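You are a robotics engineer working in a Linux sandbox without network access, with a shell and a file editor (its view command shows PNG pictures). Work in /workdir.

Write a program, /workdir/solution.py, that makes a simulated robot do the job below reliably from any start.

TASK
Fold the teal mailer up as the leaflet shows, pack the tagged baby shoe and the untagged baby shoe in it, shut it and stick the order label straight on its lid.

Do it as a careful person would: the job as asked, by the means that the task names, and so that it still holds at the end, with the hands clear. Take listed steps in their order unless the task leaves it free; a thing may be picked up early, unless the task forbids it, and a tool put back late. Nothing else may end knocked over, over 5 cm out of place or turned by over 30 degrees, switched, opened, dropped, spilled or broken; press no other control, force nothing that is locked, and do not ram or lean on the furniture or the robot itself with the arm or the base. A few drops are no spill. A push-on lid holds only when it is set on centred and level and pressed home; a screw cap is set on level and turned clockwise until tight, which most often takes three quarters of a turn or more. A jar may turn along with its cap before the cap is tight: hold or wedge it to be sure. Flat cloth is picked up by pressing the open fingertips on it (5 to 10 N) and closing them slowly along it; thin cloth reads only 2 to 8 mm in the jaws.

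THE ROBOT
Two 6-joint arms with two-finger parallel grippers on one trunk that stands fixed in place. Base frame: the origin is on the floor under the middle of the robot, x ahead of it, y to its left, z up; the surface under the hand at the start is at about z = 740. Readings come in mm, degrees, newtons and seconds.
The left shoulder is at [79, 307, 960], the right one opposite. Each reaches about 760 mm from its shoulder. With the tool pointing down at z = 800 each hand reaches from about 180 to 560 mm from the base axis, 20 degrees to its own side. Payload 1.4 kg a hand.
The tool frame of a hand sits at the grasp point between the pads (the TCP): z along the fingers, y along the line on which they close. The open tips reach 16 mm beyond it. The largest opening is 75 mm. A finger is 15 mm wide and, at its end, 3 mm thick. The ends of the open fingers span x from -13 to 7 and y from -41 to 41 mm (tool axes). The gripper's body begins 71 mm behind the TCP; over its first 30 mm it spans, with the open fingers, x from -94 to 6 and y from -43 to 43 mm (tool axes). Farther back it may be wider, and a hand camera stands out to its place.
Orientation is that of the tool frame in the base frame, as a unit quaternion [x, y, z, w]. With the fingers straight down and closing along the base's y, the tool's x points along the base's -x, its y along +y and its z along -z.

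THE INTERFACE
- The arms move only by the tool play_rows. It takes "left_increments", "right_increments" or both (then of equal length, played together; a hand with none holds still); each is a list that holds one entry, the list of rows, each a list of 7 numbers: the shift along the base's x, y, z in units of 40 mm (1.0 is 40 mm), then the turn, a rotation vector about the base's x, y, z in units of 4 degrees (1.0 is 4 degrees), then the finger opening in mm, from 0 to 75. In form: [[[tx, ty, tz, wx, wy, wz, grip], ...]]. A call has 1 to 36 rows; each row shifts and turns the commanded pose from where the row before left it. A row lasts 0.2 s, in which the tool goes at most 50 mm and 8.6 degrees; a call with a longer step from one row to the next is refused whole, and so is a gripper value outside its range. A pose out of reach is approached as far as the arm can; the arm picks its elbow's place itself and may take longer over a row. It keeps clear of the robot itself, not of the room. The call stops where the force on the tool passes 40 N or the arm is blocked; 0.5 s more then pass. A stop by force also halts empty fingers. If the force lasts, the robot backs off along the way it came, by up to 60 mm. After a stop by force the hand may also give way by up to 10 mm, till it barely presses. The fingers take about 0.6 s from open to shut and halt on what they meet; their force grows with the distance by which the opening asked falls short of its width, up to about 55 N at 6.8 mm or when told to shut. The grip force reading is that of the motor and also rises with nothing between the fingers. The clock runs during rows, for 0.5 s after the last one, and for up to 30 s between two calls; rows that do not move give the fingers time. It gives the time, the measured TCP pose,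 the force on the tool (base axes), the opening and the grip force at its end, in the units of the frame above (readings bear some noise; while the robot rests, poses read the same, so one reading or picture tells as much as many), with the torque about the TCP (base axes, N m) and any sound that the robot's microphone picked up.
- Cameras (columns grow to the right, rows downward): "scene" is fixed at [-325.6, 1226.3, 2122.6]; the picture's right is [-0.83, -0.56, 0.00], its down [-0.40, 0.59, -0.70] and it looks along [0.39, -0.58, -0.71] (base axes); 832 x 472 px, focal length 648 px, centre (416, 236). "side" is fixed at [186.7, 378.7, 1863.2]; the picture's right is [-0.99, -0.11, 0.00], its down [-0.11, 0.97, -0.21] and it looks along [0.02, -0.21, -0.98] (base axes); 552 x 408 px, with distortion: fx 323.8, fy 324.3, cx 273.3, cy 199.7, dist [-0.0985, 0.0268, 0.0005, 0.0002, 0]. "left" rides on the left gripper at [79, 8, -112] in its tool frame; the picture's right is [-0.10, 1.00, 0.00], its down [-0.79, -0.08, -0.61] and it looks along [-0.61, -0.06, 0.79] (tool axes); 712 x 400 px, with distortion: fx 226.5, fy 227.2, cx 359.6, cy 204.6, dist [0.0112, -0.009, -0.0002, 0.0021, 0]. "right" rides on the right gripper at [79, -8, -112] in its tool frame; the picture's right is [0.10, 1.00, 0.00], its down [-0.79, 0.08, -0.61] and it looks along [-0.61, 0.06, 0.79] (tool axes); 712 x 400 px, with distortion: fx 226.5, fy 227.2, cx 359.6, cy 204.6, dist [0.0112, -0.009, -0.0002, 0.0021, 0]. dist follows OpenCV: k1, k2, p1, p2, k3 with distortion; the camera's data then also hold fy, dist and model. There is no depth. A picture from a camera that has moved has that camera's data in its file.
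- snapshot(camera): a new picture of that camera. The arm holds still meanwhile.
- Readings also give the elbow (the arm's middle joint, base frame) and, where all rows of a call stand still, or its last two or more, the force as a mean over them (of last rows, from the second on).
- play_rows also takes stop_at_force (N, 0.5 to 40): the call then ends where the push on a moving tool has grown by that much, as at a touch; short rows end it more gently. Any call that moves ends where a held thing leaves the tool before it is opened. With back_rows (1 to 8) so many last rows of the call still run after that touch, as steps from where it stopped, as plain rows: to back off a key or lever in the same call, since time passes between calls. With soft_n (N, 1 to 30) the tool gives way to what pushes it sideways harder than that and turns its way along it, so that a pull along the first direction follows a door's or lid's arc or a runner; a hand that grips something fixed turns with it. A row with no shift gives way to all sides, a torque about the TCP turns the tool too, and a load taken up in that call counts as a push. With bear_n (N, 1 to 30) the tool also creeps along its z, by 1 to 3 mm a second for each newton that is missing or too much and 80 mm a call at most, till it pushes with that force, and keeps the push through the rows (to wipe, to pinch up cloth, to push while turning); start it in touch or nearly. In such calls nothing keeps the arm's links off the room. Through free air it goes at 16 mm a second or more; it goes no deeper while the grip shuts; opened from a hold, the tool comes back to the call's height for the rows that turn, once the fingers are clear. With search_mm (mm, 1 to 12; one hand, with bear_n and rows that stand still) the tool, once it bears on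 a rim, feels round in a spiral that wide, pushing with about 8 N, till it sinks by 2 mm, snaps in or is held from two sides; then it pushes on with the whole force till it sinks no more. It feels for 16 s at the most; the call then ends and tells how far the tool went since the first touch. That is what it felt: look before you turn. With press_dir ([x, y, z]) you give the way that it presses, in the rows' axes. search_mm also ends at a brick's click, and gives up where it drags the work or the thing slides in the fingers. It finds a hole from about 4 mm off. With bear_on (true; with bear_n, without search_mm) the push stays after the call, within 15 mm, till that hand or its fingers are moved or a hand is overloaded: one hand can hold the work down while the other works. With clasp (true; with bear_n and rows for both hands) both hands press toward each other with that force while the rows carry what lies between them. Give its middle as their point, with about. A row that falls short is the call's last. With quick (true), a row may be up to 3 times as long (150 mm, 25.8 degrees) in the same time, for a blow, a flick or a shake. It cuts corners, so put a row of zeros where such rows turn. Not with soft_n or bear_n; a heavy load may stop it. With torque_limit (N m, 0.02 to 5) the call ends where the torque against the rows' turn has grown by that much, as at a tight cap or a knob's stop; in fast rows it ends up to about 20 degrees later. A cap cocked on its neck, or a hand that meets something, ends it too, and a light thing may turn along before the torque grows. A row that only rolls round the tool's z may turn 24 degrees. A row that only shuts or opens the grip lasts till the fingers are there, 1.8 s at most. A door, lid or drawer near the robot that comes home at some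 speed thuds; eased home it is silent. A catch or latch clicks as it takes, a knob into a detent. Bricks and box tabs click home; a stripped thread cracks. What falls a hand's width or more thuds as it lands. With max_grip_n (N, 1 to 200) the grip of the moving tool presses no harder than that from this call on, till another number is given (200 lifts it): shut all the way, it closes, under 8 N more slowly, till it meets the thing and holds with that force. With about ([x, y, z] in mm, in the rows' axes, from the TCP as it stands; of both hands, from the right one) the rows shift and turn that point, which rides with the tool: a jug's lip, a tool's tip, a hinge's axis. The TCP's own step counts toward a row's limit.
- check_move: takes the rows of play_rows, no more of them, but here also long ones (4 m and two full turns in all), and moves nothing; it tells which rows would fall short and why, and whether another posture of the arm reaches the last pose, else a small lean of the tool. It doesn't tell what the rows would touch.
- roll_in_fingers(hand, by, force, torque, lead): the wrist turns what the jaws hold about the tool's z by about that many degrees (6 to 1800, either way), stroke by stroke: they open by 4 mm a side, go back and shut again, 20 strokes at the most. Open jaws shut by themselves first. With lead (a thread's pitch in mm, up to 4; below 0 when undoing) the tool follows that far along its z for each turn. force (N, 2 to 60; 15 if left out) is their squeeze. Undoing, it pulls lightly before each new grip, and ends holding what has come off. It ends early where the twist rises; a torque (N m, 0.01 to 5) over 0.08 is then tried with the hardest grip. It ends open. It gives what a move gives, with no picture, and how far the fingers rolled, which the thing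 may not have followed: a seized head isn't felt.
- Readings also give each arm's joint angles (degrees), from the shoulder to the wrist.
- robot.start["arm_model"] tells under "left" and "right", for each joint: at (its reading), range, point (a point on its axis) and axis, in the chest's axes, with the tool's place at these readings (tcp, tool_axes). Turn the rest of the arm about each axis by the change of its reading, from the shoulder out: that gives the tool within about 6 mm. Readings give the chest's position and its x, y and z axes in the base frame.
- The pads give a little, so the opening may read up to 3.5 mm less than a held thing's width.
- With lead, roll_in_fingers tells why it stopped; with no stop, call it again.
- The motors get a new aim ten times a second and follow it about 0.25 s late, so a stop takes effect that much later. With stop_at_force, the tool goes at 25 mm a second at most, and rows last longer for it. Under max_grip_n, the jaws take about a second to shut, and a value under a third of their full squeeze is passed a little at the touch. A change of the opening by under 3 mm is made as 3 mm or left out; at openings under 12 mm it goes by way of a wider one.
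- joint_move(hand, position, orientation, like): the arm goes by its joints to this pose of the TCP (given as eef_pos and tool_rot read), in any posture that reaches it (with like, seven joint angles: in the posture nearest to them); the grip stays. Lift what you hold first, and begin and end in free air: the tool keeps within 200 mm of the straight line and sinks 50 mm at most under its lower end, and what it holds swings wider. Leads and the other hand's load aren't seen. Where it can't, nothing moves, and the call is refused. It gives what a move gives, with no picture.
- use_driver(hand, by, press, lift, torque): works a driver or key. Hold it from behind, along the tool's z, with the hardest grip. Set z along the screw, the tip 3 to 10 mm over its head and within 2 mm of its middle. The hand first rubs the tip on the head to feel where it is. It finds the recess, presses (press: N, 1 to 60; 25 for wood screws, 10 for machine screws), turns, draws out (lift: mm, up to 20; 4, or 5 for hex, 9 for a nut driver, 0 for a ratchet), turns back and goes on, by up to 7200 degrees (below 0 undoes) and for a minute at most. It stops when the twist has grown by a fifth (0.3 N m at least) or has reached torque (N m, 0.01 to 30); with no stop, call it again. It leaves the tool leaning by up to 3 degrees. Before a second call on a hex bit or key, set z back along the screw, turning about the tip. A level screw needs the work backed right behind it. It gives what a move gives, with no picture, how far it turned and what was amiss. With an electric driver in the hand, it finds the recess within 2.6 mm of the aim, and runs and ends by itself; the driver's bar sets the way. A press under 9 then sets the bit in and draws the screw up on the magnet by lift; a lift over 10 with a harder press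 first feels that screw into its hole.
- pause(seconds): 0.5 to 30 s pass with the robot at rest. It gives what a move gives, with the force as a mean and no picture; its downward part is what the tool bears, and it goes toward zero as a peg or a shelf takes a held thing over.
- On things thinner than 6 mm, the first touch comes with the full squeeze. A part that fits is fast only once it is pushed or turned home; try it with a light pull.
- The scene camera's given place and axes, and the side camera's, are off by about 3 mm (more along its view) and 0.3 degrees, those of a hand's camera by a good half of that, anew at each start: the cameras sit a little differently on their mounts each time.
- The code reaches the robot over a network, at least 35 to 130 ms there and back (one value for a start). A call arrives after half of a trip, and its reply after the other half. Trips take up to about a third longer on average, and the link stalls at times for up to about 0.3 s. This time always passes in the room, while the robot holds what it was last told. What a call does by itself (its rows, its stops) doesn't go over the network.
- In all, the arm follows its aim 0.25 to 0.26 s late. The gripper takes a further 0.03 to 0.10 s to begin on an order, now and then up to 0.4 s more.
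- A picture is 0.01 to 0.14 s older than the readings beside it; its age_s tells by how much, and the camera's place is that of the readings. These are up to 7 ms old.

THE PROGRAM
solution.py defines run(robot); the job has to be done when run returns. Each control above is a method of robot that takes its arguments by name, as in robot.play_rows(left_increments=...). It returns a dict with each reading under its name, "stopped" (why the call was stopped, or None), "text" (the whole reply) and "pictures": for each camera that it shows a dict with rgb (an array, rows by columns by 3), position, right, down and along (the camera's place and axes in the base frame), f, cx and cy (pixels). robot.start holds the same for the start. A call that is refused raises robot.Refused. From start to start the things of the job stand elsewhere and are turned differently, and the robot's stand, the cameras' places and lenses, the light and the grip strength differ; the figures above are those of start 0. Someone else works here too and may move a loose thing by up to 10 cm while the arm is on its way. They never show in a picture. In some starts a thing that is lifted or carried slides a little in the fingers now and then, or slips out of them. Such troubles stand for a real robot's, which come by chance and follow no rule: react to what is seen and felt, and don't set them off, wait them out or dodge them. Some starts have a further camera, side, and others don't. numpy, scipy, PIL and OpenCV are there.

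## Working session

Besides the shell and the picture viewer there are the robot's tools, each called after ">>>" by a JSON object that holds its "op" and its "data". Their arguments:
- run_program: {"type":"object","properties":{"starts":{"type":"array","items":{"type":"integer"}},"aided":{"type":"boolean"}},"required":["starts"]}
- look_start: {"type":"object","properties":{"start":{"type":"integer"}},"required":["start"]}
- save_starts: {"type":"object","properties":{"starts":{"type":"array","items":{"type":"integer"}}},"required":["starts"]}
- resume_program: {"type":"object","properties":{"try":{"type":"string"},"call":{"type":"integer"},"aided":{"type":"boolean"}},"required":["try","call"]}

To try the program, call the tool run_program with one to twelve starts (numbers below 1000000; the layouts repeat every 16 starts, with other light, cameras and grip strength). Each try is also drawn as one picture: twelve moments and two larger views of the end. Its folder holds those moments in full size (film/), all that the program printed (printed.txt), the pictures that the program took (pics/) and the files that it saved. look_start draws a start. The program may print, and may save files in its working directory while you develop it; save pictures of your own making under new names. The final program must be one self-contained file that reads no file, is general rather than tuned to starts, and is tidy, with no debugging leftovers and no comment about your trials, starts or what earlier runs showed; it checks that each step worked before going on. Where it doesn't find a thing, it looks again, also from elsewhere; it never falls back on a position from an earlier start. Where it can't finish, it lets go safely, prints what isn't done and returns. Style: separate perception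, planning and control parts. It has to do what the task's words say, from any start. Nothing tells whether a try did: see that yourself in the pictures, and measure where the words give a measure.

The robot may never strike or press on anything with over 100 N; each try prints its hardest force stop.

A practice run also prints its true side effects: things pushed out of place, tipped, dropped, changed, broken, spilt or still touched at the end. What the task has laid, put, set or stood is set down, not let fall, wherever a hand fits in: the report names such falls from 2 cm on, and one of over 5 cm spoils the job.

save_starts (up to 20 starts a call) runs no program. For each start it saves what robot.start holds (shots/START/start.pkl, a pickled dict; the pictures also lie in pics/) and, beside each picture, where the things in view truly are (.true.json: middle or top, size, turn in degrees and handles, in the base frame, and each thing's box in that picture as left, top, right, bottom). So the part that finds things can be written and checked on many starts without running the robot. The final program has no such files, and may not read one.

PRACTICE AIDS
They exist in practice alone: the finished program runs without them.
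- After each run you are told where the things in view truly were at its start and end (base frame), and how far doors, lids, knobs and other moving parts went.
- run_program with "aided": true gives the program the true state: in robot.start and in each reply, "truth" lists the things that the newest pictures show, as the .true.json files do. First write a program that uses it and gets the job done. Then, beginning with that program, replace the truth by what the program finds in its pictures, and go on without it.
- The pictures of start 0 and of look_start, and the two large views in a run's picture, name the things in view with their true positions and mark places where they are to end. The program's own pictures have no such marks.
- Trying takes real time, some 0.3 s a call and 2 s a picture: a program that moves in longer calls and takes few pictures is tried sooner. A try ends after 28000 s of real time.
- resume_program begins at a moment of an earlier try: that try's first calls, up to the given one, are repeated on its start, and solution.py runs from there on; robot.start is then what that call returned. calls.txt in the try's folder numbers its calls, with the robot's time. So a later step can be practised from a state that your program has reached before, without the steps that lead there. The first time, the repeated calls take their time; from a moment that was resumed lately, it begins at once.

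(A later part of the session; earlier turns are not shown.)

```bash
cd /workdir && cat dev.py
```

```text
from lib import *
import pickle,time
np.set_printoptions(suppress=True,precision=1,linewidth=200)
def facing(z,x):
    z=unit(z);x=unit(np.asarray(x,float)-z*(z@x));return np.array([x,np.cross(z,x),z]).T
SHORT={'front wall':'F','back wall':'B','lid':'lid','tuck flap':'T'}
for s in('left','right'):
    for k,v in (('front ear','fe'),('back ear','be'),('outer wall','o'),('wall top','t'),('inner wall','i'),('lid wing','w')): SHORT[s+' '+k]=s[0].upper()+v
class Counted:
    def __init__(s,robot,n=0): s._r=robot;s.n=n
    def __getattr__(s,k):
        v=getattr(s._r,k)
        if k in('start','Refused'): return v
        def f(**kw):
            s.n+=1
            return v(**kw)
        return f
def resume(robot,run,name):
    import glob
    d,n=pickle.load(open(glob.glob(f'/workdir/runs/{run}*')[0]+f'/ck_{name}.pkl','rb'))
    r=Dev.__new__(Dev);r.__dict__.update(d);r.robot=Counted(robot,n);r.pics=[];r.raw=[];r.lines=[];return r
class Dev(Rig):
    clicks=0
    def ck(s,name):
        pickle.dump(({k:v for k,v in s.__dict__.items() if k not in('robot','pics','raw','lines')},s.robot.n),open(f'ck_{name}.pkl','wb'));s.say('CHECKPOINT',name,s.robot.n)
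    def __init__(s,robot,cal='/workdir/tmp/cal3.pkl'):
        super().__init__(Counted(robot));s.start_truth=robot.start.get('truth');s.pics=[];s.raw=[];s.lines=[]
        if cal:
            P,s.B=pickle.load(open(cal,'rb'))
            for h in HANDS: s[h].model.params,s[h].model.finger_shift=P[h]
    def say(s,*a):
        s.lines.append(' '.join(str(x) for x in a));open('log.txt','w').write('\n'.join(s.lines)+'\n')
    def take(s,reply):
        extra=[f'{k}: {v}' for k,v in reply.items() if not k.startswith(('left_','right_','chest','text','clock','truth','pictures','stopped')) and 'joints allow' not in k and 'stops so far' not in k]
        if reply['stopped'] or extra: s.say('  !',reply['clock'],reply['stopped'],extra,reply['left_force'],reply['right_force'])
        s.clock=reply['clock']
        return super().take(reply)
    def at(s,R,tp,p): return s.B@place(R,np.asarray(tp,float),p)
    def way(s,R,tp,p,push=(0,0,0),w=None): return Way(s.at(R,tp,p),w,s.B[:3,:3]@np.array(push,float),tp)
    def rep(s,h,tp,tag=''):
        a=s[h];iB=invert(s.B)
        s.say(tag,h[0],'goal',apply(iB@a.goal,tp),'is',apply(iB@a.tool,tp),'F',iB[:3,:3]@a.force,'w',a.width,'lag',a.posture()[2]);s.raw.append((h,a.posture(),a.force,a.reading[h+'_torque']))
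    def look(s,*cams,tag=''):
        T={}
        for c in cams:
            r=s.robot.snapshot(camera=c);p=Picture(r['pictures'][c])
            if c in HANDS:p.taken_by(s[c])
            s.pics.append((tag,c,p,r.get('truth'),{h:(s[h].tool,s[h].width) for h in HANDS}))
            for t in r.get('truth',[]): T[t['name']]=t
        s.T=T;m=T.get('teal mailer',{})
        s.ang={SHORT[n[12:]]:t['now'] for n,t in T.items() if 'now' in t}
        s.say('LOOK',len(s.pics)-len(cams),tag,m.get('centre'),m.get('yaw'),'tilt',m.get('tilt'),{k:v for k,v in s.ang.items() if abs(v)>0.25})
    def resync(s):
        m=s.T['teal mailer'];c=np.array(m['centre'])
        if not hasattr(s,'B0'): s.B0=s.B.copy();t=[t for t in s.start_truth if t['name']=='teal mailer'][0];s.c0=np.array(t['centre']);s.y0=t['yaw']
        s.B=planar(*(s.B0[:3,3]+c-s.c0)[:2],heading(s.B0)+m['yaw']-s.y0)
    def done(s): s.ck('last');pickle.dump(s.pics,open('pics.pkl','wb'));pickle.dump(s.raw,open('raw.pkl','wb'))

LONG={'F':'front','B':'back','lid':'lid','T':'tuck'}
for s_ in HANDS:
    for k,v in (('front ear','fe'),('back ear','be'),('outer','o'),('top','t'),('inner','i'),('wing','w')): LONG[s_[0].upper()+v]=s_+' '+k
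def folds(**kw): return {LONG[k]:v for k,v in kw.items()}
R0=np.array([[0,-1,0],[-1,0,0],[0,0,-1.]])
def att(inward=0,ahead=0,yaw=0):
    """right-side attitude in the mailer frame: pointing inward/ahead by these tilts, turned by yaw (ccw) first"""
    return spin([ahead,inward,0])@spin(Z*yaw)@R0
def mway(B,hand,R,tp,p,push=(0,0,0),w=None):
    s=-SIDE[hand];M=np.diag([s,1,1.]);N=np.diag([1,s,1.]);tp=N@tp
    return Way(B@place(M@R@N,tp,M@p),w,B[:3,:3]@M@push,tp)
def panel_gaps(m,S):
    out={}
    for n,F in m.panel_frames().items():
        L=apply(invert(F),S[:,:3]);poly=PANELS[n][3].astype(np.float32)
        d=np.array([max(0,-cv2.pointPolygonTest(poly,(float(x),float(y)),True)) for x,y,_ in L])
        g=np.hypot(d,L[:,2]-CARD/2)-S[:,3];out[n]=(g.min(),g.argmin())
    return out
INV={v:k for k,v in LONG.items()}|{'base':'base'}
def audit(tag,ways,m=None,near=6):
    """ways: {hand: Way}"""
    S={};txt=tag
    for h,w in ways.items():
        q=inverse(h,w.tool);S[h]=arm_spheres(h,q,w.opening or 0);qq=q+joint_torque(h,q,w.point,w.push)/Arm.STIFFNESS
        txt+=f' | {h[0]} q{q.round().astype(int)} mg {joint_margin(q):.0f}/{joint_margin(qq):.0f} tab {(S[h][46:,2]-S[h][46:,3]).min()-740:.0f} xmin {(S[h][:-8,0]-S[h][:-8,3]).min():.0f}'
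        if m: txt+=' '+' '.join(f'{INV[n]}:{g:.0f}#{i}' for n,(g,i) in panel_gaps(m,S[h]).items() if g<near)
    if len(S)==2: txt+=f' | hh {clearance(*S.values()):.0f}'
    print(txt)
def _W(s): return s.B@turn(Z,90*round(wrap(-90-heading(s.B))/90))
Dev.W=property(_W)
def _w(s,h,R,tp,p,push=(0,0,0),w=None): return mway(s.W,h,R,np.array(tp,float),np.array(p,float),np.array(push,float),w)
def _now(s,h,tp): sg=-SIDE[h];return (apply(invert(s.W)@s[h].tool,np.array(tp)*(1,sg,1))*(sg,1,1)).round(1)
def _press(s,h,R,xy,f=18,z=CARD,tp=(0,0,16),w=0):
    s.go(h,s.w(h,R,tp,[*xy,z+25],w=w),speed=150);s.settle(h,within=2,tries=2)
    s.go(h,s.w(h,R,tp,[*xy,z+3]),s.w(h,R,tp,[*xy,z],[0,0,-1]),s.w(h,R,tp,[*xy,z],[0,0,-3]),s.w(h,R,tp,[*xy,z],[0,0,-6]),s.w(h,R,tp,[*xy,z],[0,0,-f]),speed=40)
Dev.w=_w;Dev.now=_now;Dev.press=_press
_take=Dev.take
def take(s,reply):
    n=len(s.lines);out=_take(s,reply)
    if len(s.lines)>n:
        s.warn=getattr(s,'warn',0)+1
        if s.warn>12: raise Failed('too many warnings')
    return out
Dev.take=take
VAR=[(-2,3.4,.8),(-4,2.8,.8),(-2,4,.8),(-6,3.4,.7)]
def _lift(s,h,R0_,tp,hinge,run,L,k,top,down=5,v=25,var=VAR,mid=30):
    """hinge: point on the crease abreast of the finger; run: flat direction; k: N m per degree"""
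    hinge=np.array([*hinge,0.]);run=np.array([*run,0.]);e=hinge+L*run;ax=np.cross(run,Z);mid=mid*58/L
    for th,F,follow in var:
        R=spin(-th*ax)@R0_
        s.go(h,s.w(h,R,tp,e+9*run+22*Z,w=0),speed=150);s.go(h,s.w(h,R,tp,e+7*run+4*Z),speed=60)
        s.go(h,s.w(h,R,tp,e+7*run+1.5*Z),s.w(h,R,tp,e+7*run,-Z),s.w(h,R,tp,e+7*run,-2.5*Z),s.w(h,R,tp,e+7*run,-down*Z),speed=30);out=[s.now(h,tp)]
        s.go(h,s.w(h,R,tp,e,-(F+down*.6)*run-down*Z),speed=20);out.append(s.now(h,tp));r0=np.clip((out[1]-hinge)@run+.7,L-4,L+4)
        def way(a):
            u=run*cosd(a)+Z*sind(a);t=Z*cosd(a)-run*sind(a)
            return s.w(h,spin(ax*follow*min(a,30))@R,tp,hinge+r0*u,k*min(a,.45*a+5.5)*1000/L*t-np.interp(a,[20,60,90],[F,2.2,.8])*u)
        s.go(h,way(0),*[way(a) for a in np.linspace(0,mid,4)[1:]],speed=v);p=s.now(h,tp)-hinge;r=np.hypot(p@run,p[2]);ok=r>r0-5
        s.say('lift',th,F,follow,*out,f'r {r:.1f} a {np.degrees(np.arctan2(p[2],p@run)):.1f}',ok)
        if ok:
            if top>mid: s.go(h,*[way(a) for a in np.linspace(mid,top,int((top-mid)*L/57.3/9)+2)[1:]],speed=40)
            return spin(ax*follow*min(top,30))@R
        s.go(h,s.w(h,R,tp,s.now(h,tp)+5*Z),s.w(h,R,tp,e+12*run+30*Z),speed=100)
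    raise Failed('no lift')
Dev.lift=_lift
def mf(a,k): return k*min(a,.45*a+5.5)*1000
def arc(s,h,Rf,tp,x,sy,r,angles,inward=0,extra=1.):
    return [s.w(h,Rf(a) if callable(Rf) else Rf,tp,[x,sy*(62+r*cosd(a)),r*sind(a)],extra*mf(a,.003)/r*np.array([0,-sy*sind(a),cosd(a)])-inward*X) for a in angles]
Dev.arc=arc
def _off(s,h,up=60): s.go(h,Way(s[h].goal),Way(shift(0,0,up)@s[h].goal),speed=120)
Dev.off=_off

def _slide(r,target,f=8):
    tp=np.array([0,0,16.]);B=r.B;mid=blend(B,target,.5);d=mid[:3,:3].T@Y
    P={h:np.array([0,20,CARD])+SIDE[h]*110*d for h in HANDS}
    R={h:spin(X*-SIDE[h]*20)@spin(Y*-10)@spin(Z*-SIDE[h]*20)@DOWN for h in HANDS}
    def W(h,t,up=0,k=0,drag=0):
        F=blend(B,target,t);v=unit(apply(blend(B,target,t+.01),P[h])-apply(F,P[h]))
        return Way(place(R[h],tp,apply(F,P[h])+up*Z),0,-k*Z+drag*k*v)
    r.move({h:[W(h,0,40)] for h in HANDS},speed=200)
    r.move({h:[W(h,0,4),*[W(h,0,0,k) for k in(1,3,f)]] for h in HANDS},speed=50)
    r.move({h:[W(h,t,0,f,.5) for t in np.linspace(0,1,9)]+[W(h,1,0,f),W(h,1),W(h,1,15),W(h,1,80)] for h in HANDS},speed=80)
    r.B=target;r.look('scene');r.resync()
Dev.slide=_slide
def pol(r,a,x0=62,y=0): return np.array([x0+r*cosd(a),y,r*sind(a)])
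def tang(a): return np.array([-sind(a),0,cosd(a)])
def _see(s,h,use=False):
    s.look(h);p=s.pics[-1][2];f=fit_blank(p,invert(s.B)@p.pose)
    if f is None: s.say('see: none');return
    F=p.pose@invert(f[0]);D=invert(s.B)@F;tip=apply(invert(s.B)@s[h].tool,[0,0,16.]);tv=apply(invert(F)@s[h].tool,[0,0,16.])
    s.say('see',h,'tip model',tip,'vision',tv,'rot',spin_vector(D[:3,:3]),len(f[1]))
Dev.see=_see
def _flap(r,h,Rf,hinge,run,L,k,last,F=5,tx=4,press=0):
    """two-stage fold with a near-vertical finger; Rf(a) attitude"""
    hinge=np.array([*hinge,0.]);run=np.array([*run,0.]);R=Rf(0);s=np.sign(R[:,1]@-run);tp=np.array([tx,3*s,16])
    u=lambda a:run*cosd(a)+Z*sind(a);t=lambda a:Z*cosd(a)-run*sind(a)
    R1=r.lift(h,R,tp,hinge[:2],run[:2],L,k,36,mid=26,var=[(-4,F,.6)]*3,down=4.5)
    r.go(h,r.w(h,R,tp,hinge+L*u(36)+15*run+5*Z),r.w(h,R,tp,hinge+(L+10)*run+8*Z),r.w(h,R,tp,hinge+(L+8)*run+3*Z),speed=80);r.look(h)
    c=tp+[0,2*s,-7];q=.72*L
    r.go(h,*[r.w(h,Rf(a),c,hinge+L*u(a),mf(a,k)/L*t(a)-F*u(a)) for a,F in((10,0),(10,4),(25,4),(40,3),(55,2),(70,1),(85,0))],speed=40);r.say(r.now(h,tp));r.look(h)
    A=np.linspace(100,last,4)
    r.go(h,*[r.w(h,Rf(a),tp,hinge+q*u(a),mf(a,k)/q*t(a)) for a in A],r.w(h,Rf(last),tp,hinge+q*u(last),(mf(last,k)/q+press)*t(last)),speed=50);r.say(r.now(h,tp));r.look(h)
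    r.go(h,*[r.w(h,Rf(a),tp,hinge+q*u(a)) for q,a in((q,last-10),(q+4,120),(L+15,95))],speed=100);r.look(h,'scene')
Dev.flap=_flap
def link(a,b,c,d=36):
    u=lambda t:np.array([cosd(t),0,sind(t)])
    return np.array([62,0,.85])+58.1*u(a)+121.7*u(a+b)+d*u(a+b+c)
def link_force(a,b,c,rest=91):
    x=np.array([a,b,c],float);J=np.array([(link(*(x+e*.01))-link(*x))/np.radians(.01) for e in np.eye(3)])
    M=np.array([mf(a,.003)+15,-mf(-b,.003)+12,3*(c-rest)])
    f=np.linalg.lstsq(np.c_[J[:,0],J[:,2],np.ones(3)],M,rcond=None)[0]
    return np.array([f[0],0,f[1]])
def wlink(a,b,s=92,d=33):
    u=lambda t:np.array([cosd(t),0,sind(t)])
    return np.array([62,0,.85])+58.1*u(a)+s*u(a+b)+d*u(a+b+90)
def earpose(sy,lean,e,r,h,tilt):
    """work frame; sy=-1 front. returns R, TCP"""
    up=np.array([0,sy*sind(lean),cosd(lean)]);inn=np.array([0,-sy*cosd(lean),sind(lean)])
    d=X*cosd(e)+inn*sind(e);p=np.array([83.3,sy*62,.85])+up*h+d*r
    z=-up*cosd(tilt)-d*sind(tilt)
    return facing(z,d*sy),p
def _ear(r,h,sy,lean0,last=150):
    rad,hh,tilt,e0=((34,44,0,20),(48,46,30,0))[sy>0];lean=(12,8)[sy>0]
    def W(e,w=0,up=0,l=lean,dy=0):
        R,p=earpose(sy,l,e,rad,hh,tilt);return r.w(h,R,[0,0,0],p+up*Z+dy*Y,w=w)
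    dy=sy*(40*sind(lean0)-40*sind(lean)+rad*sind(e0+8))*.6
    r.go(h,W(e0,50,60,dy=dy),speed=150);r.settle(h,within=2);r.go(h,W(e0,50,dy=dy),speed=80);r.go(h,W(e0,0),W(e0,0),W(e0,0),speed=40);r.say('w',r[h].width);r.look(h)
    r.go(h,*[W(e) for e in np.linspace(e0,last,8)[1:]],speed=100);r.say(r.now(h,[0,0,0]),earpose(sy,lean,last,rad,hh,tilt)[1]);r.look(h,'scene')
    r.go(h,*[W(e) for e in np.linspace(last,78,4)[1:]],speed=100);r.go(h,W(78,36),W(78,36),W(78,36,50),speed=120);r.look(h,'scene')
Dev.ear=_ear
def U(t): return np.array([cosd(t),0,sind(t)])
def roll(o,t,r): return np.array([85.9,0,.85])+58*U(o)+4.7*U(o+t)+r*U(o+2*t)
def _side(r,h,y=-20,stop=9):
    tp=np.array([3,3,16.]);hinge=np.array([146.2,y,0]);R=att(0);Yv=y*Y
    r.quick(h,R,tp,hinge[:2],[1,0],59.3,.0012,50,F=5,v=80);r.look(h)
    r.go(h,r.w(h,R,tp,hinge+75*U(42)),r.w(h,R,tp,[218,y,25]),speed=80);r.go(h,r.w(h,R,[3,28,16],[216,y,12],w=50),r.w(h,R,[3,28,16],[214,y,3]),speed=80);r.look(h)
    if r.ang.get('Ri',0)+r.ang.get('Li',0)<3 and r.ang: return
    r.ck('set')
    r.go(h,*[r.w(h,att(tl),[3,30,9],roll(o,t,57)+Yv,mf(t,.002)/57*tang(o+2*t)-F*U(o+2*t)) for o,t,F,tl in((2,4,0,0),(2,4,3,0),(6,13,3,0),(14,21,2,0),(25,27,1,8),(34,31,0,20))],speed=40);r.say(r.now(h,[3,28,16]));r.look(h)
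    def P(o,t,tl,w,q=42,f=None): return r.w(h,att(tl),[0,w/2+1.5,16],roll(o,t,q)+Yv,mf(t,.002)/q*tang(o+2*t) if f is None else f,w=w)
    r.go(h,P(44,36,32,50,46),P(54,43,38,50),P(63,51,36,48),speed=50);r.say(r.now(h,[0,25,16]),roll(63,51,42));r.look(h,'scene')
    r.go(h,P(73,58,25,42),P(85,66,10,35,f=-1.5*X-Z),speed=40);r.say(r.now(h,[0,19,16]),roll(85,66,42));r.look(h,'scene')
    r.go(h,P(90,76,0,25,f=-2*X),speed=30);r.say(r.now(h,[0,14,16]),roll(90,76,42));r.look(h)
    C=lambda w,z,f=2:r.w(h,R,[0,0,16],[86.8-max(w,6.4)/2,y,z],-f*X,w=w)
    r.go(h,C(16,19),C(16,19),C(10,18),C(10,18),speed=30);r.look(h);r.go(h,C(0,18),C(0,18),C(0,18),speed=30);r.say('w',r[h].width,r.now(h,[0,0,16]));r.look(h)
    r.go(h,r.w(h,R,[0,0,16],[83.5,y,18],w=30),r.w(h,R,[0,0,16],[83.5,y,18]),r.w(h,R,[0,0,16],[83.5,y,90]),speed=100);r.look(h,'scene')
Dev.side=_side
def _quick(s,h,R0_,tp,hinge,run,L,k,top,F=4.5,th=-4,follow=.6,down=4.5,v=70):
    hinge=np.array([*hinge,0.]);run=np.array([*run,0.]);e=hinge+L*run;ax=np.cross(run,Z);R=spin(-th*ax)@R0_
    s.go(h,s.w(h,R,tp,e+9*run+22*Z,w=0),speed=150);s.go(h,s.w(h,R,tp,e+7*run+4*Z),speed=60)
    s.go(h,s.w(h,R,tp,e+7*run+1.5*Z),s.w(h,R,tp,e+7*run,-Z),s.w(h,R,tp,e+7*run,-2.5*Z),s.w(h,R,tp,e+7*run,-down*Z),speed=30);out=[s.now(h,tp)]
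    s.go(h,s.w(h,R,tp,e,-(F+down*.6)*run-down*Z),speed=20);out.append(s.now(h,tp));r0=np.clip((out[1]-hinge)@run+.7,L-4,L+4)
    def way(a):
        u=run*cosd(a)+Z*sind(a);t=Z*cosd(a)-run*sind(a)
        return s.w(h,spin(ax*follow*min(a,30))@R,tp,hinge+r0*u,k*min(a,.45*a+5.5)*1000/L*t-np.interp(a,[30,60,90],[F,2.5,.8])*u)
    s.go(h,way(0),*[way(a) for a in np.arange(10,top+1,10)],speed=v);p=s.now(h,tp)-hinge
    s.say('quick',*out,f'r {np.hypot(p@run,p[2]):.1f} a {np.degrees(np.arctan2(p[2],p@run)):.1f}')
Dev.quick=_quick
def _rollin(r,h,y=-20,o0=41,looks=True):
    Yv=y*Y
    def L(p,tl,w,f=(0,0,0)): return r.w(h,att(tl),[0,w/2+3,16],np.array(p)+Yv,f,w=w)
    def O(z,tl,w,f,x=86.8): return r.w(h,att(tl),[0,-max(w,6)/2,16],[x,y,z],f,w=w)
    if o0>30:
        r.go(h,L([195,0,130],55,48),L([185,0,62],55,48),speed=150);P=[L(roll(33,14,38),55,48)]
    else:
        r.go(h,L([222,0,60],52,0),L([215,0,14],55,0),speed=120);P=[L(roll(o,t,39),tl,w,f*tang(o+2*t)) for o,t,tl,w,f in((0,7,55,0,0),(10,12,55,20,0),(25,15,55,42,.2))]
    r.go(h,*P,*[L(roll(o,t,39),55,48,f*tang(o+2*t)) for o,t,f in((41,17,.3),(55,19,.5),(70,20,.7),(80,21,1),(90,21,1.2))],speed=50);r.say(r.now(h,[0,27,16]),roll(90,21,39));r.look(h)
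    r.go(h,O(50,38,48,[-1.2,0,-1]),O(49,18,44,[-1.2,0,-2]),speed=40);r.look(h)
    r.go(h,O(43,4,39,[-1.2,0,-2.5]),O(31,0,29,[-1.2,0,-2.5]),speed=40);r.say(r.now(h,[0,-14.5,16]));r.look(h)
< truncated lines 227-253 >
...inge+(r0+2)*u(top)),s.w(h,R,tp,hinge+(r0+12)*u(top-10)),s.w(h,R,tp,hinge+(r0+14)*u(top-10)+25*run),speed=100)
    return ok
Dev.edge=_edge
def _preset(r,h,y=-8):
    Yv=y*Y
    ok=r.edge(h,att(10),[146.2,y],[1,0],59.3,.0012,72)
    def C(p,w,tl=10,f=(0,0,0)): return r.w(h,att(tl),[0,-w/2,0],np.array(p)+Yv,f,w=w)
    r.go(h,C([213,0,45],45),C([211,0,24],45),speed=100);r.look(h)
    r.go(h,*[C(roll(o,t,57),w,tl,f*tang(o+2*t)) for o,t,w,tl,f in((0,12,45,10,0),(5,20,45,10,.4),(14,27,32,6,.6),(25,31,16,3,.6))],speed=50);r.look(h)
    def P(o,t,w=0,k=1): return r.w(h,att(90-o-2*t),[0,0,0],roll(o,t,57)+Yv,k*mf(o,.002)/58*tang(o),w=w)
    r.go(h,P(25,31),P(25,31),P(25,31));r.say('w',r[h].width);r.look(h)
    r.go(h,P(40,24),P(55,17),P(70,11),P(86,5),speed=60);r.look(h,'scene')
    r.go(h,P(65,8,k=.5),P(42,12,k=0),P(42,12,30,0),P(42,12,30,0),speed=80);r.go(h,shift(0,0,40)@r[h].goal,speed=120);r.look(h)
Dev.preset=_preset
def _rollin(r,h,y=-20):
    Yv=y*Y
    def L(p,tl,w,f=(0,0,0)): return r.w(h,att(tl),[0,w/2+3,16],np.array(p)+Yv,f,w=w)
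    def O(z,tl,w,f,x=86.8): return r.w(h,att(tl),[0,-max(w,6)/2,16],[x,y,z],f,w=w)
    r.go(h,L([190,0,125],30,0),L([185,0,66],35,0),speed=150)
    r.go(h,*[L(roll(o,t,39),tl,w,f*tang(o+2*t)) for o,t,tl,w,f in((33,12,38,5,0),(45,17,44,20,.3),(58,19,50,38,.5),(70,20,55,48,.7),(80,21,55,48,1),(90,21,55,48,1.2))],speed=50);r.say(r.now(h,[0,27,16]),roll(90,21,39));r.look(h)
    r.go(h,O(50,38,48,[-1.2,0,-1]),O(49,18,44,[-1.2,0,-2]),O(43,4,39,[-1.2,0,-2.5]),O(31,0,29,[-1.2,0,-2.5]),O(24,0,14,[-1,0,-2]),speed=40);r.say(r.now(h,[0,-7,16]));r.look(h)
    C=O(24,0,0,[-1,0,0]);r.go(h,C,C,C,speed=30,max_grip_n=12);r.say('w',r[h].width,r[h].reading[h+'_finger_force'],r.now(h,[0,0,16]));r.look(h)
    r.go(h,O(20,0,0,[-1,0,-6]),O(18,0,0,[-1,0,-16]),speed=30);r.say(r[h].width,r.now(h,[0,0,16]));r.look(h,'scene')
Dev.rollin=_rollin
def _walls(r,h,g):
    tp=[0,0,16]
    def FW(z,w,f=0): return r.w(h,att(30,0,90),tp,[45,-62,z],[0,0,-f],w=w)
    r.go(h,FW(90,45),FW(28,45),speed=120);r.go(h,FW(28,0),FW(28,0),FW(28,0));r.say('w',r[h].width)
    r.B=shift(18,0,0)@r.B;r.go(h,FW(28,0),FW(28,0,7),speed=40);r.look(h,'scene');r.resync()
    def E(lean,a,f=0,up=0,dx=0,fy=0,c=-39):
        p=earpose(1,lean,79,23,55.2,0)[1];way=r.w(g,att(18,a,90),[0,-39,16],p+[dx,0,up],[0,fy,-f],w=75);way.point=np.array([0,c*-SIDE[g],16.]);return way
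    r.go(g,E(28,-2,up=70),E(28,-2,up=15),speed=120);r.settle(g,within=1.5);r.look(g);r.ck('over')
    r.go(g,E(28,-2,up=3),E(28,-2,1),E(27,-2,2.5,fy=-.5),E(24,-2,3.5,fy=-1),speed=30)
    r.go(g,E(12,-2,4,fy=-.8),E(0,0,5,fy=-.3),E(-1,0,9,c=0,dx=-4),speed=40);r.say(r.now(g,[0,-39,16]));r.look(g)
    r.go(h,FW(28,0),FW(28,20),FW(28,20),FW(110,20),speed=120);r.look(g,'scene')
Dev.walls=_walls
def _walls(r,h,g):
    tp=[0,0,16]
    def FW(z,w,f=0): return r.w(h,att(30,0,90),tp,[45,-62,z],[0,0,-f],w=w)
    r.go(h,FW(90,45),FW(28,45),speed=120);r.go(h,FW(28,0),FW(28,0),FW(28,0));r.say('w',r[h].width)
    r.B=shift(18,0,0)@r.B;r.go(h,FW(28,0),FW(28,0,7),speed=40);r.look('scene');r.resync()
    def E(lean,a,f=0,up=0,dx=0,fy=0,c=-39,fx=0):
        p=earpose(1,lean,79,23,55.2,0)[1];way=r.w(g,att(18,a,90),[0,-39,16],p+[dx,0,up],[fx,fy,-f],w=75);way.point=np.array([0,c*-SIDE[g],16.]);return way
    r.go(g,E(30,-2,up=70),E(30,-2,up=15),speed=120);r.settle(g,within=1.5);r.ck('over')
    r.go(g,E(30,-2,up=3),E(30,-2,1),E(29,-2,2.5,fy=-.5,fx=-.4,dx=-1),E(25,-2,3.5,fy=-1,fx=-1,dx=-4),E(12,-2,4,fy=-.8,fx=-1,dx=-4),speed=30)
    p=r.now(g,[0,-39,16]);r.say(p);r.look(g);fx=-1+np.clip(.2*(83.5-p[0]),-1.5,1.5)
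    r.go(g,E(6,-2,4,fy=-.6,fx=fx,dx=-4),E(0,0,5,fy=-.3,fx=fx,dx=-4),E(-1,0,9,c=0,dx=-4,fx=fx),speed=40);r.say(r.now(g,[0,-39,16]));r.look(g)
    r.go(h,FW(28,0),FW(28,20),FW(28,20),FW(110,20),speed=120);r.look('scene')
Dev.walls=_walls
def _rollin(r,h,y=-20):
    Yv=y*Y
    def L(p,tl,w,f=(0,0,0)): return r.w(h,att(tl),[0,w/2+3,16],np.array(p)+Yv,f,w=w)
    def O(z,tl,w,f,x=86.8): return r.w(h,att(tl,np.interp(tl,[0,20],[12,0])),[0,-max(w,6)/2,16],[x,y,z],f,w=w)
    r.go(h,L([190,0,125],30,0),L([185,0,66],35,0),speed=150)
    r.go(h,*[L(roll(o,t,39),tl,w,f*tang(o+2*t)) for o,t,tl,w,f in((33,12,38,5,0),(45,17,44,20,.3),(58,19,50,38,.5),(70,20,55,48,.7),(80,21,55,48,1),(90,21,55,48,1.2))],speed=50);r.say(r.now(h,[0,27,16]),roll(90,21,39));r.look(h)
    r.go(h,O(50,38,48,[-1.2,0,-1]),O(49,18,44,[-1.2,0,-2]),O(42,4,39,[-1.2,0,-2.5]),O(28,0,31,[-1.2,0,-2.5]),O(15,0,22,[-1,0,-2]),speed=40);r.say(r.now(h,[0,-7,16]));r.look(h)
    c0=r.clicks
    for grip,f in((7,18),(4,26),(25,26)):
        C=O(14,0,0,[-1,0,0]);r.go(h,C,C,C,C,speed=30,max_grip_n=200);r.say('w',r[h].width,r[h].reading[h+'_finger_force'],r.now(h,[0,0,16]));r.look(h)
        r.go(h,C,C,max_grip_n=grip);r.say('w',r[h].width,r[h].reading[h+'_finger_force'])
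        r.go(h,O(14,0,0,[-1,0,-6]),O(14,0,0,[-1,0,-f]),speed=30);r.say(f,r[h].width,r[h].reading[h+'_finger_force'],r.now(h,[0,0,16]));r.look(h)
        if r.clicks>=c0+2: break
Dev.rollin=_rollin
def _shoe(r,name,yb,h='left'):
    t=r.T[name];c=np.array(t['centre']);best=None;tp=np.array([0,0,16.])
    for sg in(0,180):
        for tilt in range(0,41,5):
            R=spin(Z*(t['yaw']+sg))@spin(Y*-tilt)@DOWN;T=place(R,tp,[c[0],c[1],760]);P=r.w(h,att(tilt,0,90),tp,[0,yb,22])
            m=min(joint_margin(r[h].model.joints(a)) for a in(T,shift(0,0,90)@T,P.tool));cost=-min(m,20)+.2*abs(tilt-10)
            if best is None or cost<best[0]: best=cost,T,tilt,m
    _,T,tilt,m=best;r.say('shoe',name,tilt,m)
    r.go(h,Way(shift(0,0,130)@T,70),speed=200);r.settle(h,within=2);r.look(h);r.go(h,T,speed=100);r.say('w',r.grip(h,0,max_grip_n=15),r[h].reading[h+'_finger_force']);r.go(h,shift(0,0,110)@T,speed=120);w=r[h].width;r.say(w);r.look(h)
    P=lambda z,w=None:r.w(h,att(tilt,0,90),tp,[0,yb,z],w=w)
    r.go(h,P(130),P(95),speed=200);r.settle(h,within=1.5);r.look(h);r.go(h,P(30),P(21),speed=70);r.say(r.now(h,tp));r.go(h,P(21,w+7),P(21,w+7),P(21,w+7),P(110),speed=90,max_grip_n=200);r.look(h,'scene')
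    r.say({k:(v['centre'],v['yaw'],v['tilt']) for k,v in r.T.items() if 'shoe' in k})
Dev.shoe=_shoe
def lidpt(al,s,d,x): return np.array([x,62-s*cosd(al)-d*sind(al),59+s*sind(al)-d*cosd(al)])
def _shut(r,h,g,al0=154):
    tp=np.array([0,0,16.])
    def FW(z,w,f=0,x=48,y=-62): return r.w(g,att(55,0,90),tp,[x,y,z],[0,f/4,-f],w=w)
    r.trav(g,FW(78,30),top=130);r.settle(g,within=2);r.go(g,FW(46,30),speed=60);r.go(g,FW(46,0),FW(46,0),FW(46,0),FW(46,0,4));r.say('w',r[g].width)
    s=80
    def P(al,d=0,x=62,lean=None,k=1):
        M=k*3*(8+.82*max(0,(90-al+65-8)/1.82));n=np.array([0,-sind(al),-cosd(al)]);f=n if lean is None else np.array([0,-sind(lean),-cosd(lean)])
        off=np.interp(al,[0,60,90,154],[1,5,6,16])
        return r.w(h,att(55,np.interp(al,[60,150],[0,20])),tp,lidpt(al,s,-off-d,x),M/s/(f@n)*f,w=0)
    r.trav(h,P(al0,14,135,k=0),top=130);r.go(h,P(al0,14,k=0),speed=100);r.look(h,'scene')
    r.go(h,*[P(a) for a in(al0,140,125,110)],P(95,lean=80),speed=70);r.look(g,'scene');r.go(h,P(80,lean=55),P(70,lean=40),P(60,lean=25),speed=70);r.look(g,'scene');r.ck('lid60')
    r.go(g,FW(46,0),FW(46,20),FW(46,20),FW(78,20,x=62),FW(80,0,x=60,y=-100),FW(72,0,x=30,y=-95),speed=100);r.look(g,'scene')
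    r.go(h,P(48,lean=15),P(38,lean=10),P(31,lean=5),speed=50);r.look(g,'scene')
    r.go(g,r.w(g,att(55,0,90),tp,[30,-60,76],[0,.6,0]),speed=30);r.look(g,'scene')
    r.go(h,P(22,lean=5),P(14,lean=0),speed=30);r.look(g,'scene')
    r.go(g,FW(80,0,x=40,y=-100),speed=80);r.go(h,P(6,lean=0),P(0,lean=0),P(0,lean=0,k=3),speed=30);r.look(g,'scene');r.ck('pressed')
    r.go(h,P(0,lean=0,k=0),P(0,10,k=0),speed=30);r.look(g,'scene');r.go(h,P(0,40,130,k=0),speed=60);r.look(g,'scene')
Dev.shut=_shut
def _trav(r,h,way,top=210,speed=260):
    way=way if isinstance(way,Way) else Way(way);a=r[h]
    def lifted(T):
        up=max(0,740+top-apply(T,[0,0,16])[2]);d=unit((arm_root(h)-T[:3,3])*(1,1,0))
        for k in(0,.3,.6,1):
            U_=shift(*(up*(Z+k*d)))@T
            if joint_margin(a.model.joints(U_))>8: break
        return U_
    A,B_=lifted(a.goal),lifted(way.tool);qa,qb=a.model.joints(A),a.model.joints(B_);n=int(np.abs(qa-qb).max()/8)+1
    mid=[a.model.tool((q,gravity_torque(h,q),0.)) for q in np.linspace(qa,qb,n+1)]
    r.go(h,Way(a.goal),*[Way(T,way.opening if i else None) for i,T in enumerate(mid)],way,speed=speed)
Dev.trav=_trav
def _shoe(r,name,yb,h='left'):
    tp=np.array([0,0,16.])
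    for attempt in range(3):
        t=r.T[name];c=np.array(t['centre']);best=None
        for sg in(0,180):
            for tilt in range(0,41,5):
                R=spin(Z*(t['yaw']+sg))@spin(Y*-tilt)@DOWN;T=place(R,tp,[c[0],c[1],760]);P=r.w(h,att(tilt,0,90),tp,[0,yb,22])
                m=min(joint_margin(r[h].model.joints(a)) for a in(T,shift(0,0,90)@T,P.tool));cost=-min(m,15)+.2*abs(tilt-10)
                if best is None or cost<best[0]: best=cost,T,tilt,m
        _,T,tilt,m=best;r.say('shoe',name,c,tilt,m)
        r.trav(h,Way(shift(0,0,70)@T,70),top=(210,110)[attempt>0]);r.settle(h,within=2);r.look(h,'scene')
        if np.linalg.norm(np.array(r.T[name]['centre'])-c)>4: continue
        r.go(h,T,speed=100);r.look(h);r.say(r.T.get(name,{}).get('centre'));r.grip(h,0,max_grip_n=15);r.say('w',r.grip(h,0),r[h].reading[h+'_finger_force']);r.go(h,shift(0,0,70)@T,speed=120);w=r[h].width;r.say(w);r.look(h,'scene')
        if w>20 or not r.ang: break
    P=lambda z,w=None:r.w(h,att(tilt,0,90),tp,[0,yb,z],w=w)
    r.trav(h,P(95),top=200,speed=200);r.settle(h,within=1.5);r.look(h);r.go(h,P(30),P(21),speed=70);r.say(r.now(h,tp));r.go(h,P(21,w+7),P(21,w+7),P(21,w+7),P(110),speed=90,max_grip_n=200);r.look(h,'scene')
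    r.say({k:(v['centre'],v['yaw'],v['tilt']) for k,v in r.T.items() if 'shoe' in k})
Dev.shoe=_shoe
Dev.W=property(lambda s:s.B)
def _shut(r,h,g,al0=154,yaw=-72):
    tp=np.array([0,0,16.])
    def FW(z,w,f=0,x=48,y=-62,fy=None): return r.w(g,att(55,0,90),tp,[x,y,z],[0,f/4 if fy is None else fy,-f],w=w)
    r.trav(g,FW(78,30),top=130);r.settle(g,within=2);r.go(g,FW(46,30),speed=60);r.go(g,FW(46,0),FW(46,0),FW(46,0));r.say('w',r[g].width)
    r.B=planar(r.B[0,3]+55,r.B[1,3],yaw);r.go(g,FW(46,0),FW(46,0,4),speed=40);r.look('scene');r.resync()
    s=80
    def P(al,d=0,x=62,lean=None,k=1):
        M=k*3*(8+.82*max(0,(90-al+65-8)/1.82));n=np.array([0,-sind(al),-cosd(al)]);f=n if lean is None else np.array([0,-sind(lean),-cosd(lean)])
        off=np.interp(al,[0,60,90,154],[1,5,6,16])
        return r.w(h,att(55,np.interp(al,[60,150],[0,20])),tp,lidpt(al,s,-off-d,x),M/s/(f@n)*f,w=0)
    r.P=None
    r.trav(h,P(al0,14,135,k=0),top=170);r.go(h,P(al0,14,k=0),speed=100)
    r.go(h,*[P(a) for a in(al0,140,125,110)],P(95,lean=80),P(80,lean=50),P(70,lean=32),P(58,lean=18),speed=70);r.look(g,'scene');r.ck('lid60')
    r.go(g,FW(46,0),FW(46,16),FW(46,16),FW(72,16,x=62),speed=100);r.look('scene');r.go(h,P(48,lean=10),speed=50);r.go(g,FW(76,0,x=60,y=-100),FW(70,0,x=25,y=-92),speed=100)
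    r.go(h,P(38,lean=5),P(32,lean=0),speed=50);r.look(g,'scene');r.resync()
    r.go(g,FW(70,0,x=25,y=-48,fy=1.2),speed=30);r.say(r.now(g,tp));r.look(g,'scene')
    r.go(h,P(24,lean=0,k=1.3),P(16,lean=0,k=1.8),speed=30);r.say(r.now(h,tp));r.look(g,'scene')
    r.go(g,FW(74,0,x=30,y=-100),speed=80);r.look(g);r.go(h,P(6,lean=0,k=1.5),P(0,lean=0,k=1.5),P(0,lean=0,k=4),speed=30);r.say(r.now(h,tp));r.look(g,'scene');r.ck('pressed')
    r.go(h,P(0,lean=0,k=0),P(0,12,k=0),speed=30);r.say(r.now(h,tp));r.look(g,'scene');r.go(h,P(0,lean=0,k=2),speed=30);r.look('scene');r.resync()
Dev.shut=_shut
def LG(psi,dl,cam):
    n=np.array([0,sind(dl),cosd(dl)]);R=facing([0,cosd(dl),-sind(dl)],X*cam)
    return spin(n*psi)@R
def _label(r,psi=8,cam=-1):
    h,g='right','left';tp=np.array([0,0,16.]);Lb=shift(542,-427,815)@turn(Z,-55)
    def T(y,z,w=None,dl=35,F=None,x=0): return Way((Lb if F is None else F)@place(LG(psi,dl,cam),tp,[x,y,z]),w)
    def see(*c): r.look(*c);r.say({k:(v['centre'],v['yaw'],v['tilt'],v['size'],v['foot_top_z']) for k,v in r.T.items() if 'label' in k})
    r.trav(h,T(-65,5,24),top=170);r.settle(h,within=1);r.go(h,T(-28,0),speed=50);r.settle(h,within=1);see(h)
    r.go(h,T(-28,0,0),T(-28,0,0),T(-28,0,0),T(-28,0,0),max_grip_n=200);r.say('w',r[h].width);see(h,'scene');r.ck('pinched')
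    r.go(h,T(-23,22),speed=40);r.say(r[h].force);see(h);r.go(h,T(-15,48),T(-15,75),speed=40);r.say(r[h].force,r[h].width);see(h,'scene')
    F=r.B@shift(19,0,61)
    r.trav(h,T(-28,70,F=F),top=170,speed=200);r.settle(h,within=1);see(h,g,'scene');r.ck('held')
    r.go(h,T(-22,40,F=F),speed=40);see(g);r.go(h,T(-24,25,F=F),speed=30);see(g);r.go(h,T(-27,9,F=F),speed=30);see(h,g);r.ck('laid')
    def P(x,y,z,f=0): return r.w(g,att(45),tp,[-19-x,y,61+z],[0,0,-f],w=0)
    r.go(g,P(-39,-6,3),P(-30,10,8),P(0,22,8),P(0,22,0,1),P(0,22,0,6),speed=50);see(h,g)
    r.go(h,T(-27,9,14,F=F),T(-27,9,14,F=F),T(-27,9,14,F=F));see(h,g);r.go(h,T(-45,8,F=F),speed=20);r.say(r[h].force);see(h,g);r.go(h,T(-70,15,F=F),T(-70,60,F=F),speed=40);see(h,g,'scene')
Dev.label=_label
def _shut(r,h,g,al0=154,yaw=-72):
    tp=np.array([0,0,16.])
    def FW(z,w,f=0,x=40,y=-62,fy=None,t=60): return r.w(g,att(t,0,90),tp,[x,y,z],[0,f/4 if fy is None else fy,-f],w=w)
    r.trav(g,FW(78,30),top=130);r.settle(g,within=2);r.go(g,FW(47,30),speed=60);r.go(g,FW(47,0),FW(47,0),FW(47,0));r.say('w',r[g].width)
    r.B=planar(r.B[0,3]+55,r.B[1,3],yaw);r.go(g,FW(47,0),FW(47,0,4),speed=40);r.look('scene');r.resync()
    def P(al,d=0,lean=None,k=1,out=0):
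        M=k*3*(8+.82*max(0,(90-al+65-8)/1.82));n=np.array([0,-sind(al),-cosd(al)]);f=n if lean is None else np.array([0,-sind(lean),-cosd(lean)])
        if al>=90: R,c,s,x=att(68,np.interp(al,[110,150],[0,12])),[6,-20,-52],112,79
        else: R,c,s,x=att(np.interp(al,[50,88],[45,68])),[5,0,16],68,20
        return r.w(h,R,c,lidpt(al,s,-1.5-d,x+out),M/s/(f@n)*f,w=0)
    r.trav(h,P(al0,14,k=0,out=100),top=170);r.go(h,P(al0,14,k=0),speed=100);r.look('scene')
    r.go(h,*[P(a) for a in(al0,140,125,110)],P(92,lean=75),speed=70);r.look('scene');r.go(h,P(86,lean=60),P(78,lean=45),P(68,lean=32),speed=70);r.look(g,'scene');r.ck('lid60')
    r.go(g,FW(47,0),FW(47,14),FW(47,14),FW(70,14,x=62),FW(72,0,x=65,y=-100),speed=100);r.look('scene');r.go(h,P(58,lean=22),P(48,lean=12),P(40,lean=6),P(33,lean=0),speed=50)
    r.look(g,'scene');r.resync();r.go(g,FW(70,0,x=20,y=-92,t=55),speed=100)
    r.go(g,FW(70,0,x=20,y=-48,fy=1.2,t=55),speed=30);r.say(r.now(g,tp));r.look(g,'scene')
    r.go(h,P(24,lean=0,k=1.3),P(16,lean=0,k=1.8),speed=30);r.say(r.now(h,tp));r.look(g,'scene')
    r.go(g,FW(74,0,x=30,y=-100,t=55),speed=80);r.look(g);r.go(h,P(6,lean=0,k=1.5),P(0,lean=0,k=1.5),P(0,lean=0,k=3),speed=30);r.say(r.now(h,tp));r.look(g,'scene');r.ck('pressed')
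    r.go(h,P(0,lean=0,k=0),P(0,12,k=0),speed=30);r.say(r.now(h,tp));r.look(g,'scene');r.go(h,P(0,lean=0,k=2),speed=30);r.look('scene');r.resync()
Dev.shut=_shut
```

```bash
cd /workdir && sed -n 225,256p dev.py
```

```text
    r.go(h,O(50,38,48,[-1.2,0,-1]),O(49,18,44,[-1.2,0,-2]),speed=40);r.look(h)
    r.go(h,O(43,4,39,[-1.2,0,-2.5]),O(31,0,29,[-1.2,0,-2.5]),speed=40);r.say(r.now(h,[0,-14.5,16]));r.look(h)
    r.go(h,O(22,0,14,[-1,0,-2]),speed=40);r.say(r.now(h,[0,-7,16]));r.look(h)
    C=O(20,0,0,[-1,0,0]);r.go(h,C,C,C,speed=30);r.say('w',r[h].width,r.now(h,[0,0,16]));r.look(h,'scene')
Dev.rollin=_rollin
def _preset(r,h,y=-20):
    tp=np.array([3,3,16.]);hinge=np.array([146.2,y,0]);R=att(0);Yv=y*Y
    r.quick(h,R,tp,hinge[:2],[1,0],59.3,.0012,50,F=5,v=80);r.look(h)
    r.go(h,r.w(h,R,tp,hinge+75*U(42)),r.w(h,R,tp,[220,y,25]),r.w(h,R,tp,[216,y,10]),r.w(h,R,tp,[214,y,3]),speed=80);r.look(h)
    r.go(h,*[r.w(h,att(tl),[3,5,9],roll(o,t,57)+Yv,mf(t,.002)/57*tang(o+2*t)-F*U(o+2*t)) for o,t,F,tl in((2,4,0,0),(2,4,3,0),(6,13,3,0),(14,21,2,0),(25,27,1,8),(34,31,0,20))],speed=40);r.look(h)
    r.go(h,r.w(h,att(30),tp,[170,y,85]),speed=100)
Dev.preset=_preset
def _seat(r,h,y=-20):
    def O(z,w,f,x=86.8): return r.w(h,att(0),[0,-max(w,6)/2,16],[x,y,z],f,w=w)
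    r.go(h,O(22,0,[-1,0,0]),O(22,0,[-1,0,0]),max_grip_n=4);r.go(h,O(20,0,[-1,0,-6]),O(18,0,[-1,0,-14]),speed=30);r.say(r[h].width,r[h].reading[h+'_finger_force'],r.now(h,[0,0,16]));r.look(h,'scene')
Dev.seat=_seat
def _edge(s,h,R,hinge,run,L,k,top,F=4.5,w=40,down=5,v=50,stops=()):
    """open-jaw edge lift; R leans so that the trailing finger is the lower"""
    hinge=np.array([*hinge,0.]);run=np.array([*run,0.]);e=hinge+L*run;tp=np.array([0,np.sign(R[:,1]@run)*w/2,16])
    u=lambda a:run*cosd(a)+Z*sind(a);t=lambda a:Z*cosd(a)-run*sind(a)
    s.go(h,s.w(h,R,tp,e+9*run+20*Z,w=w),speed=150);s.go(h,s.w(h,R,tp,e+7*run+4*Z),speed=60)
    s.go(h,s.w(h,R,tp,e+7*run,-Z),s.w(h,R,tp,e+7*run,-2.5*Z),s.w(h,R,tp,e+7*run,-down*Z),speed=30);out=[s.now(h,tp)]
    s.go(h,s.w(h,R,tp,e,-(F+down*.6)*run-down*Z),s.w(h,R,tp,e,-F*run-Z),speed=20);out.append(s.now(h,tp));r0=np.clip((out[1]-hinge)@run,L-6,L+6)
    way=lambda a:s.w(h,R,tp,hinge+r0*u(a),mf(a,k)/L*t(a)-np.interp(a,[40,80],[F,.8*F])*u(a));a0=0
    for a1 in (*stops,top):
        s.go(h,*[way(a) for a in np.linspace(a0,a1,int((a1-a0)/8)+2)],speed=v);p=s.now(h,tp)-hinge;a0=a1
        s.say('edge',*out,f'r0 {r0:.1f} r {np.hypot(p@run,p[2]):.1f} a {np.degrees(np.arctan2(p[2],p@run)):.1f}');s.look(h)
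    ok=np.hypot(p@run,p[2])>r0-5
    s.go(h,s.w(h,R,tp,hinge+(r0+2)*u(top)),s.w(h,R,tp,hinge+(r0+12)*u(top-10)),s.w(h,R,tp,hinge+(r0+14)*u(top-10)+25*run),speed=100)
    return ok
Dev.edge=_edge
def _preset(r,h,y=-8):
```

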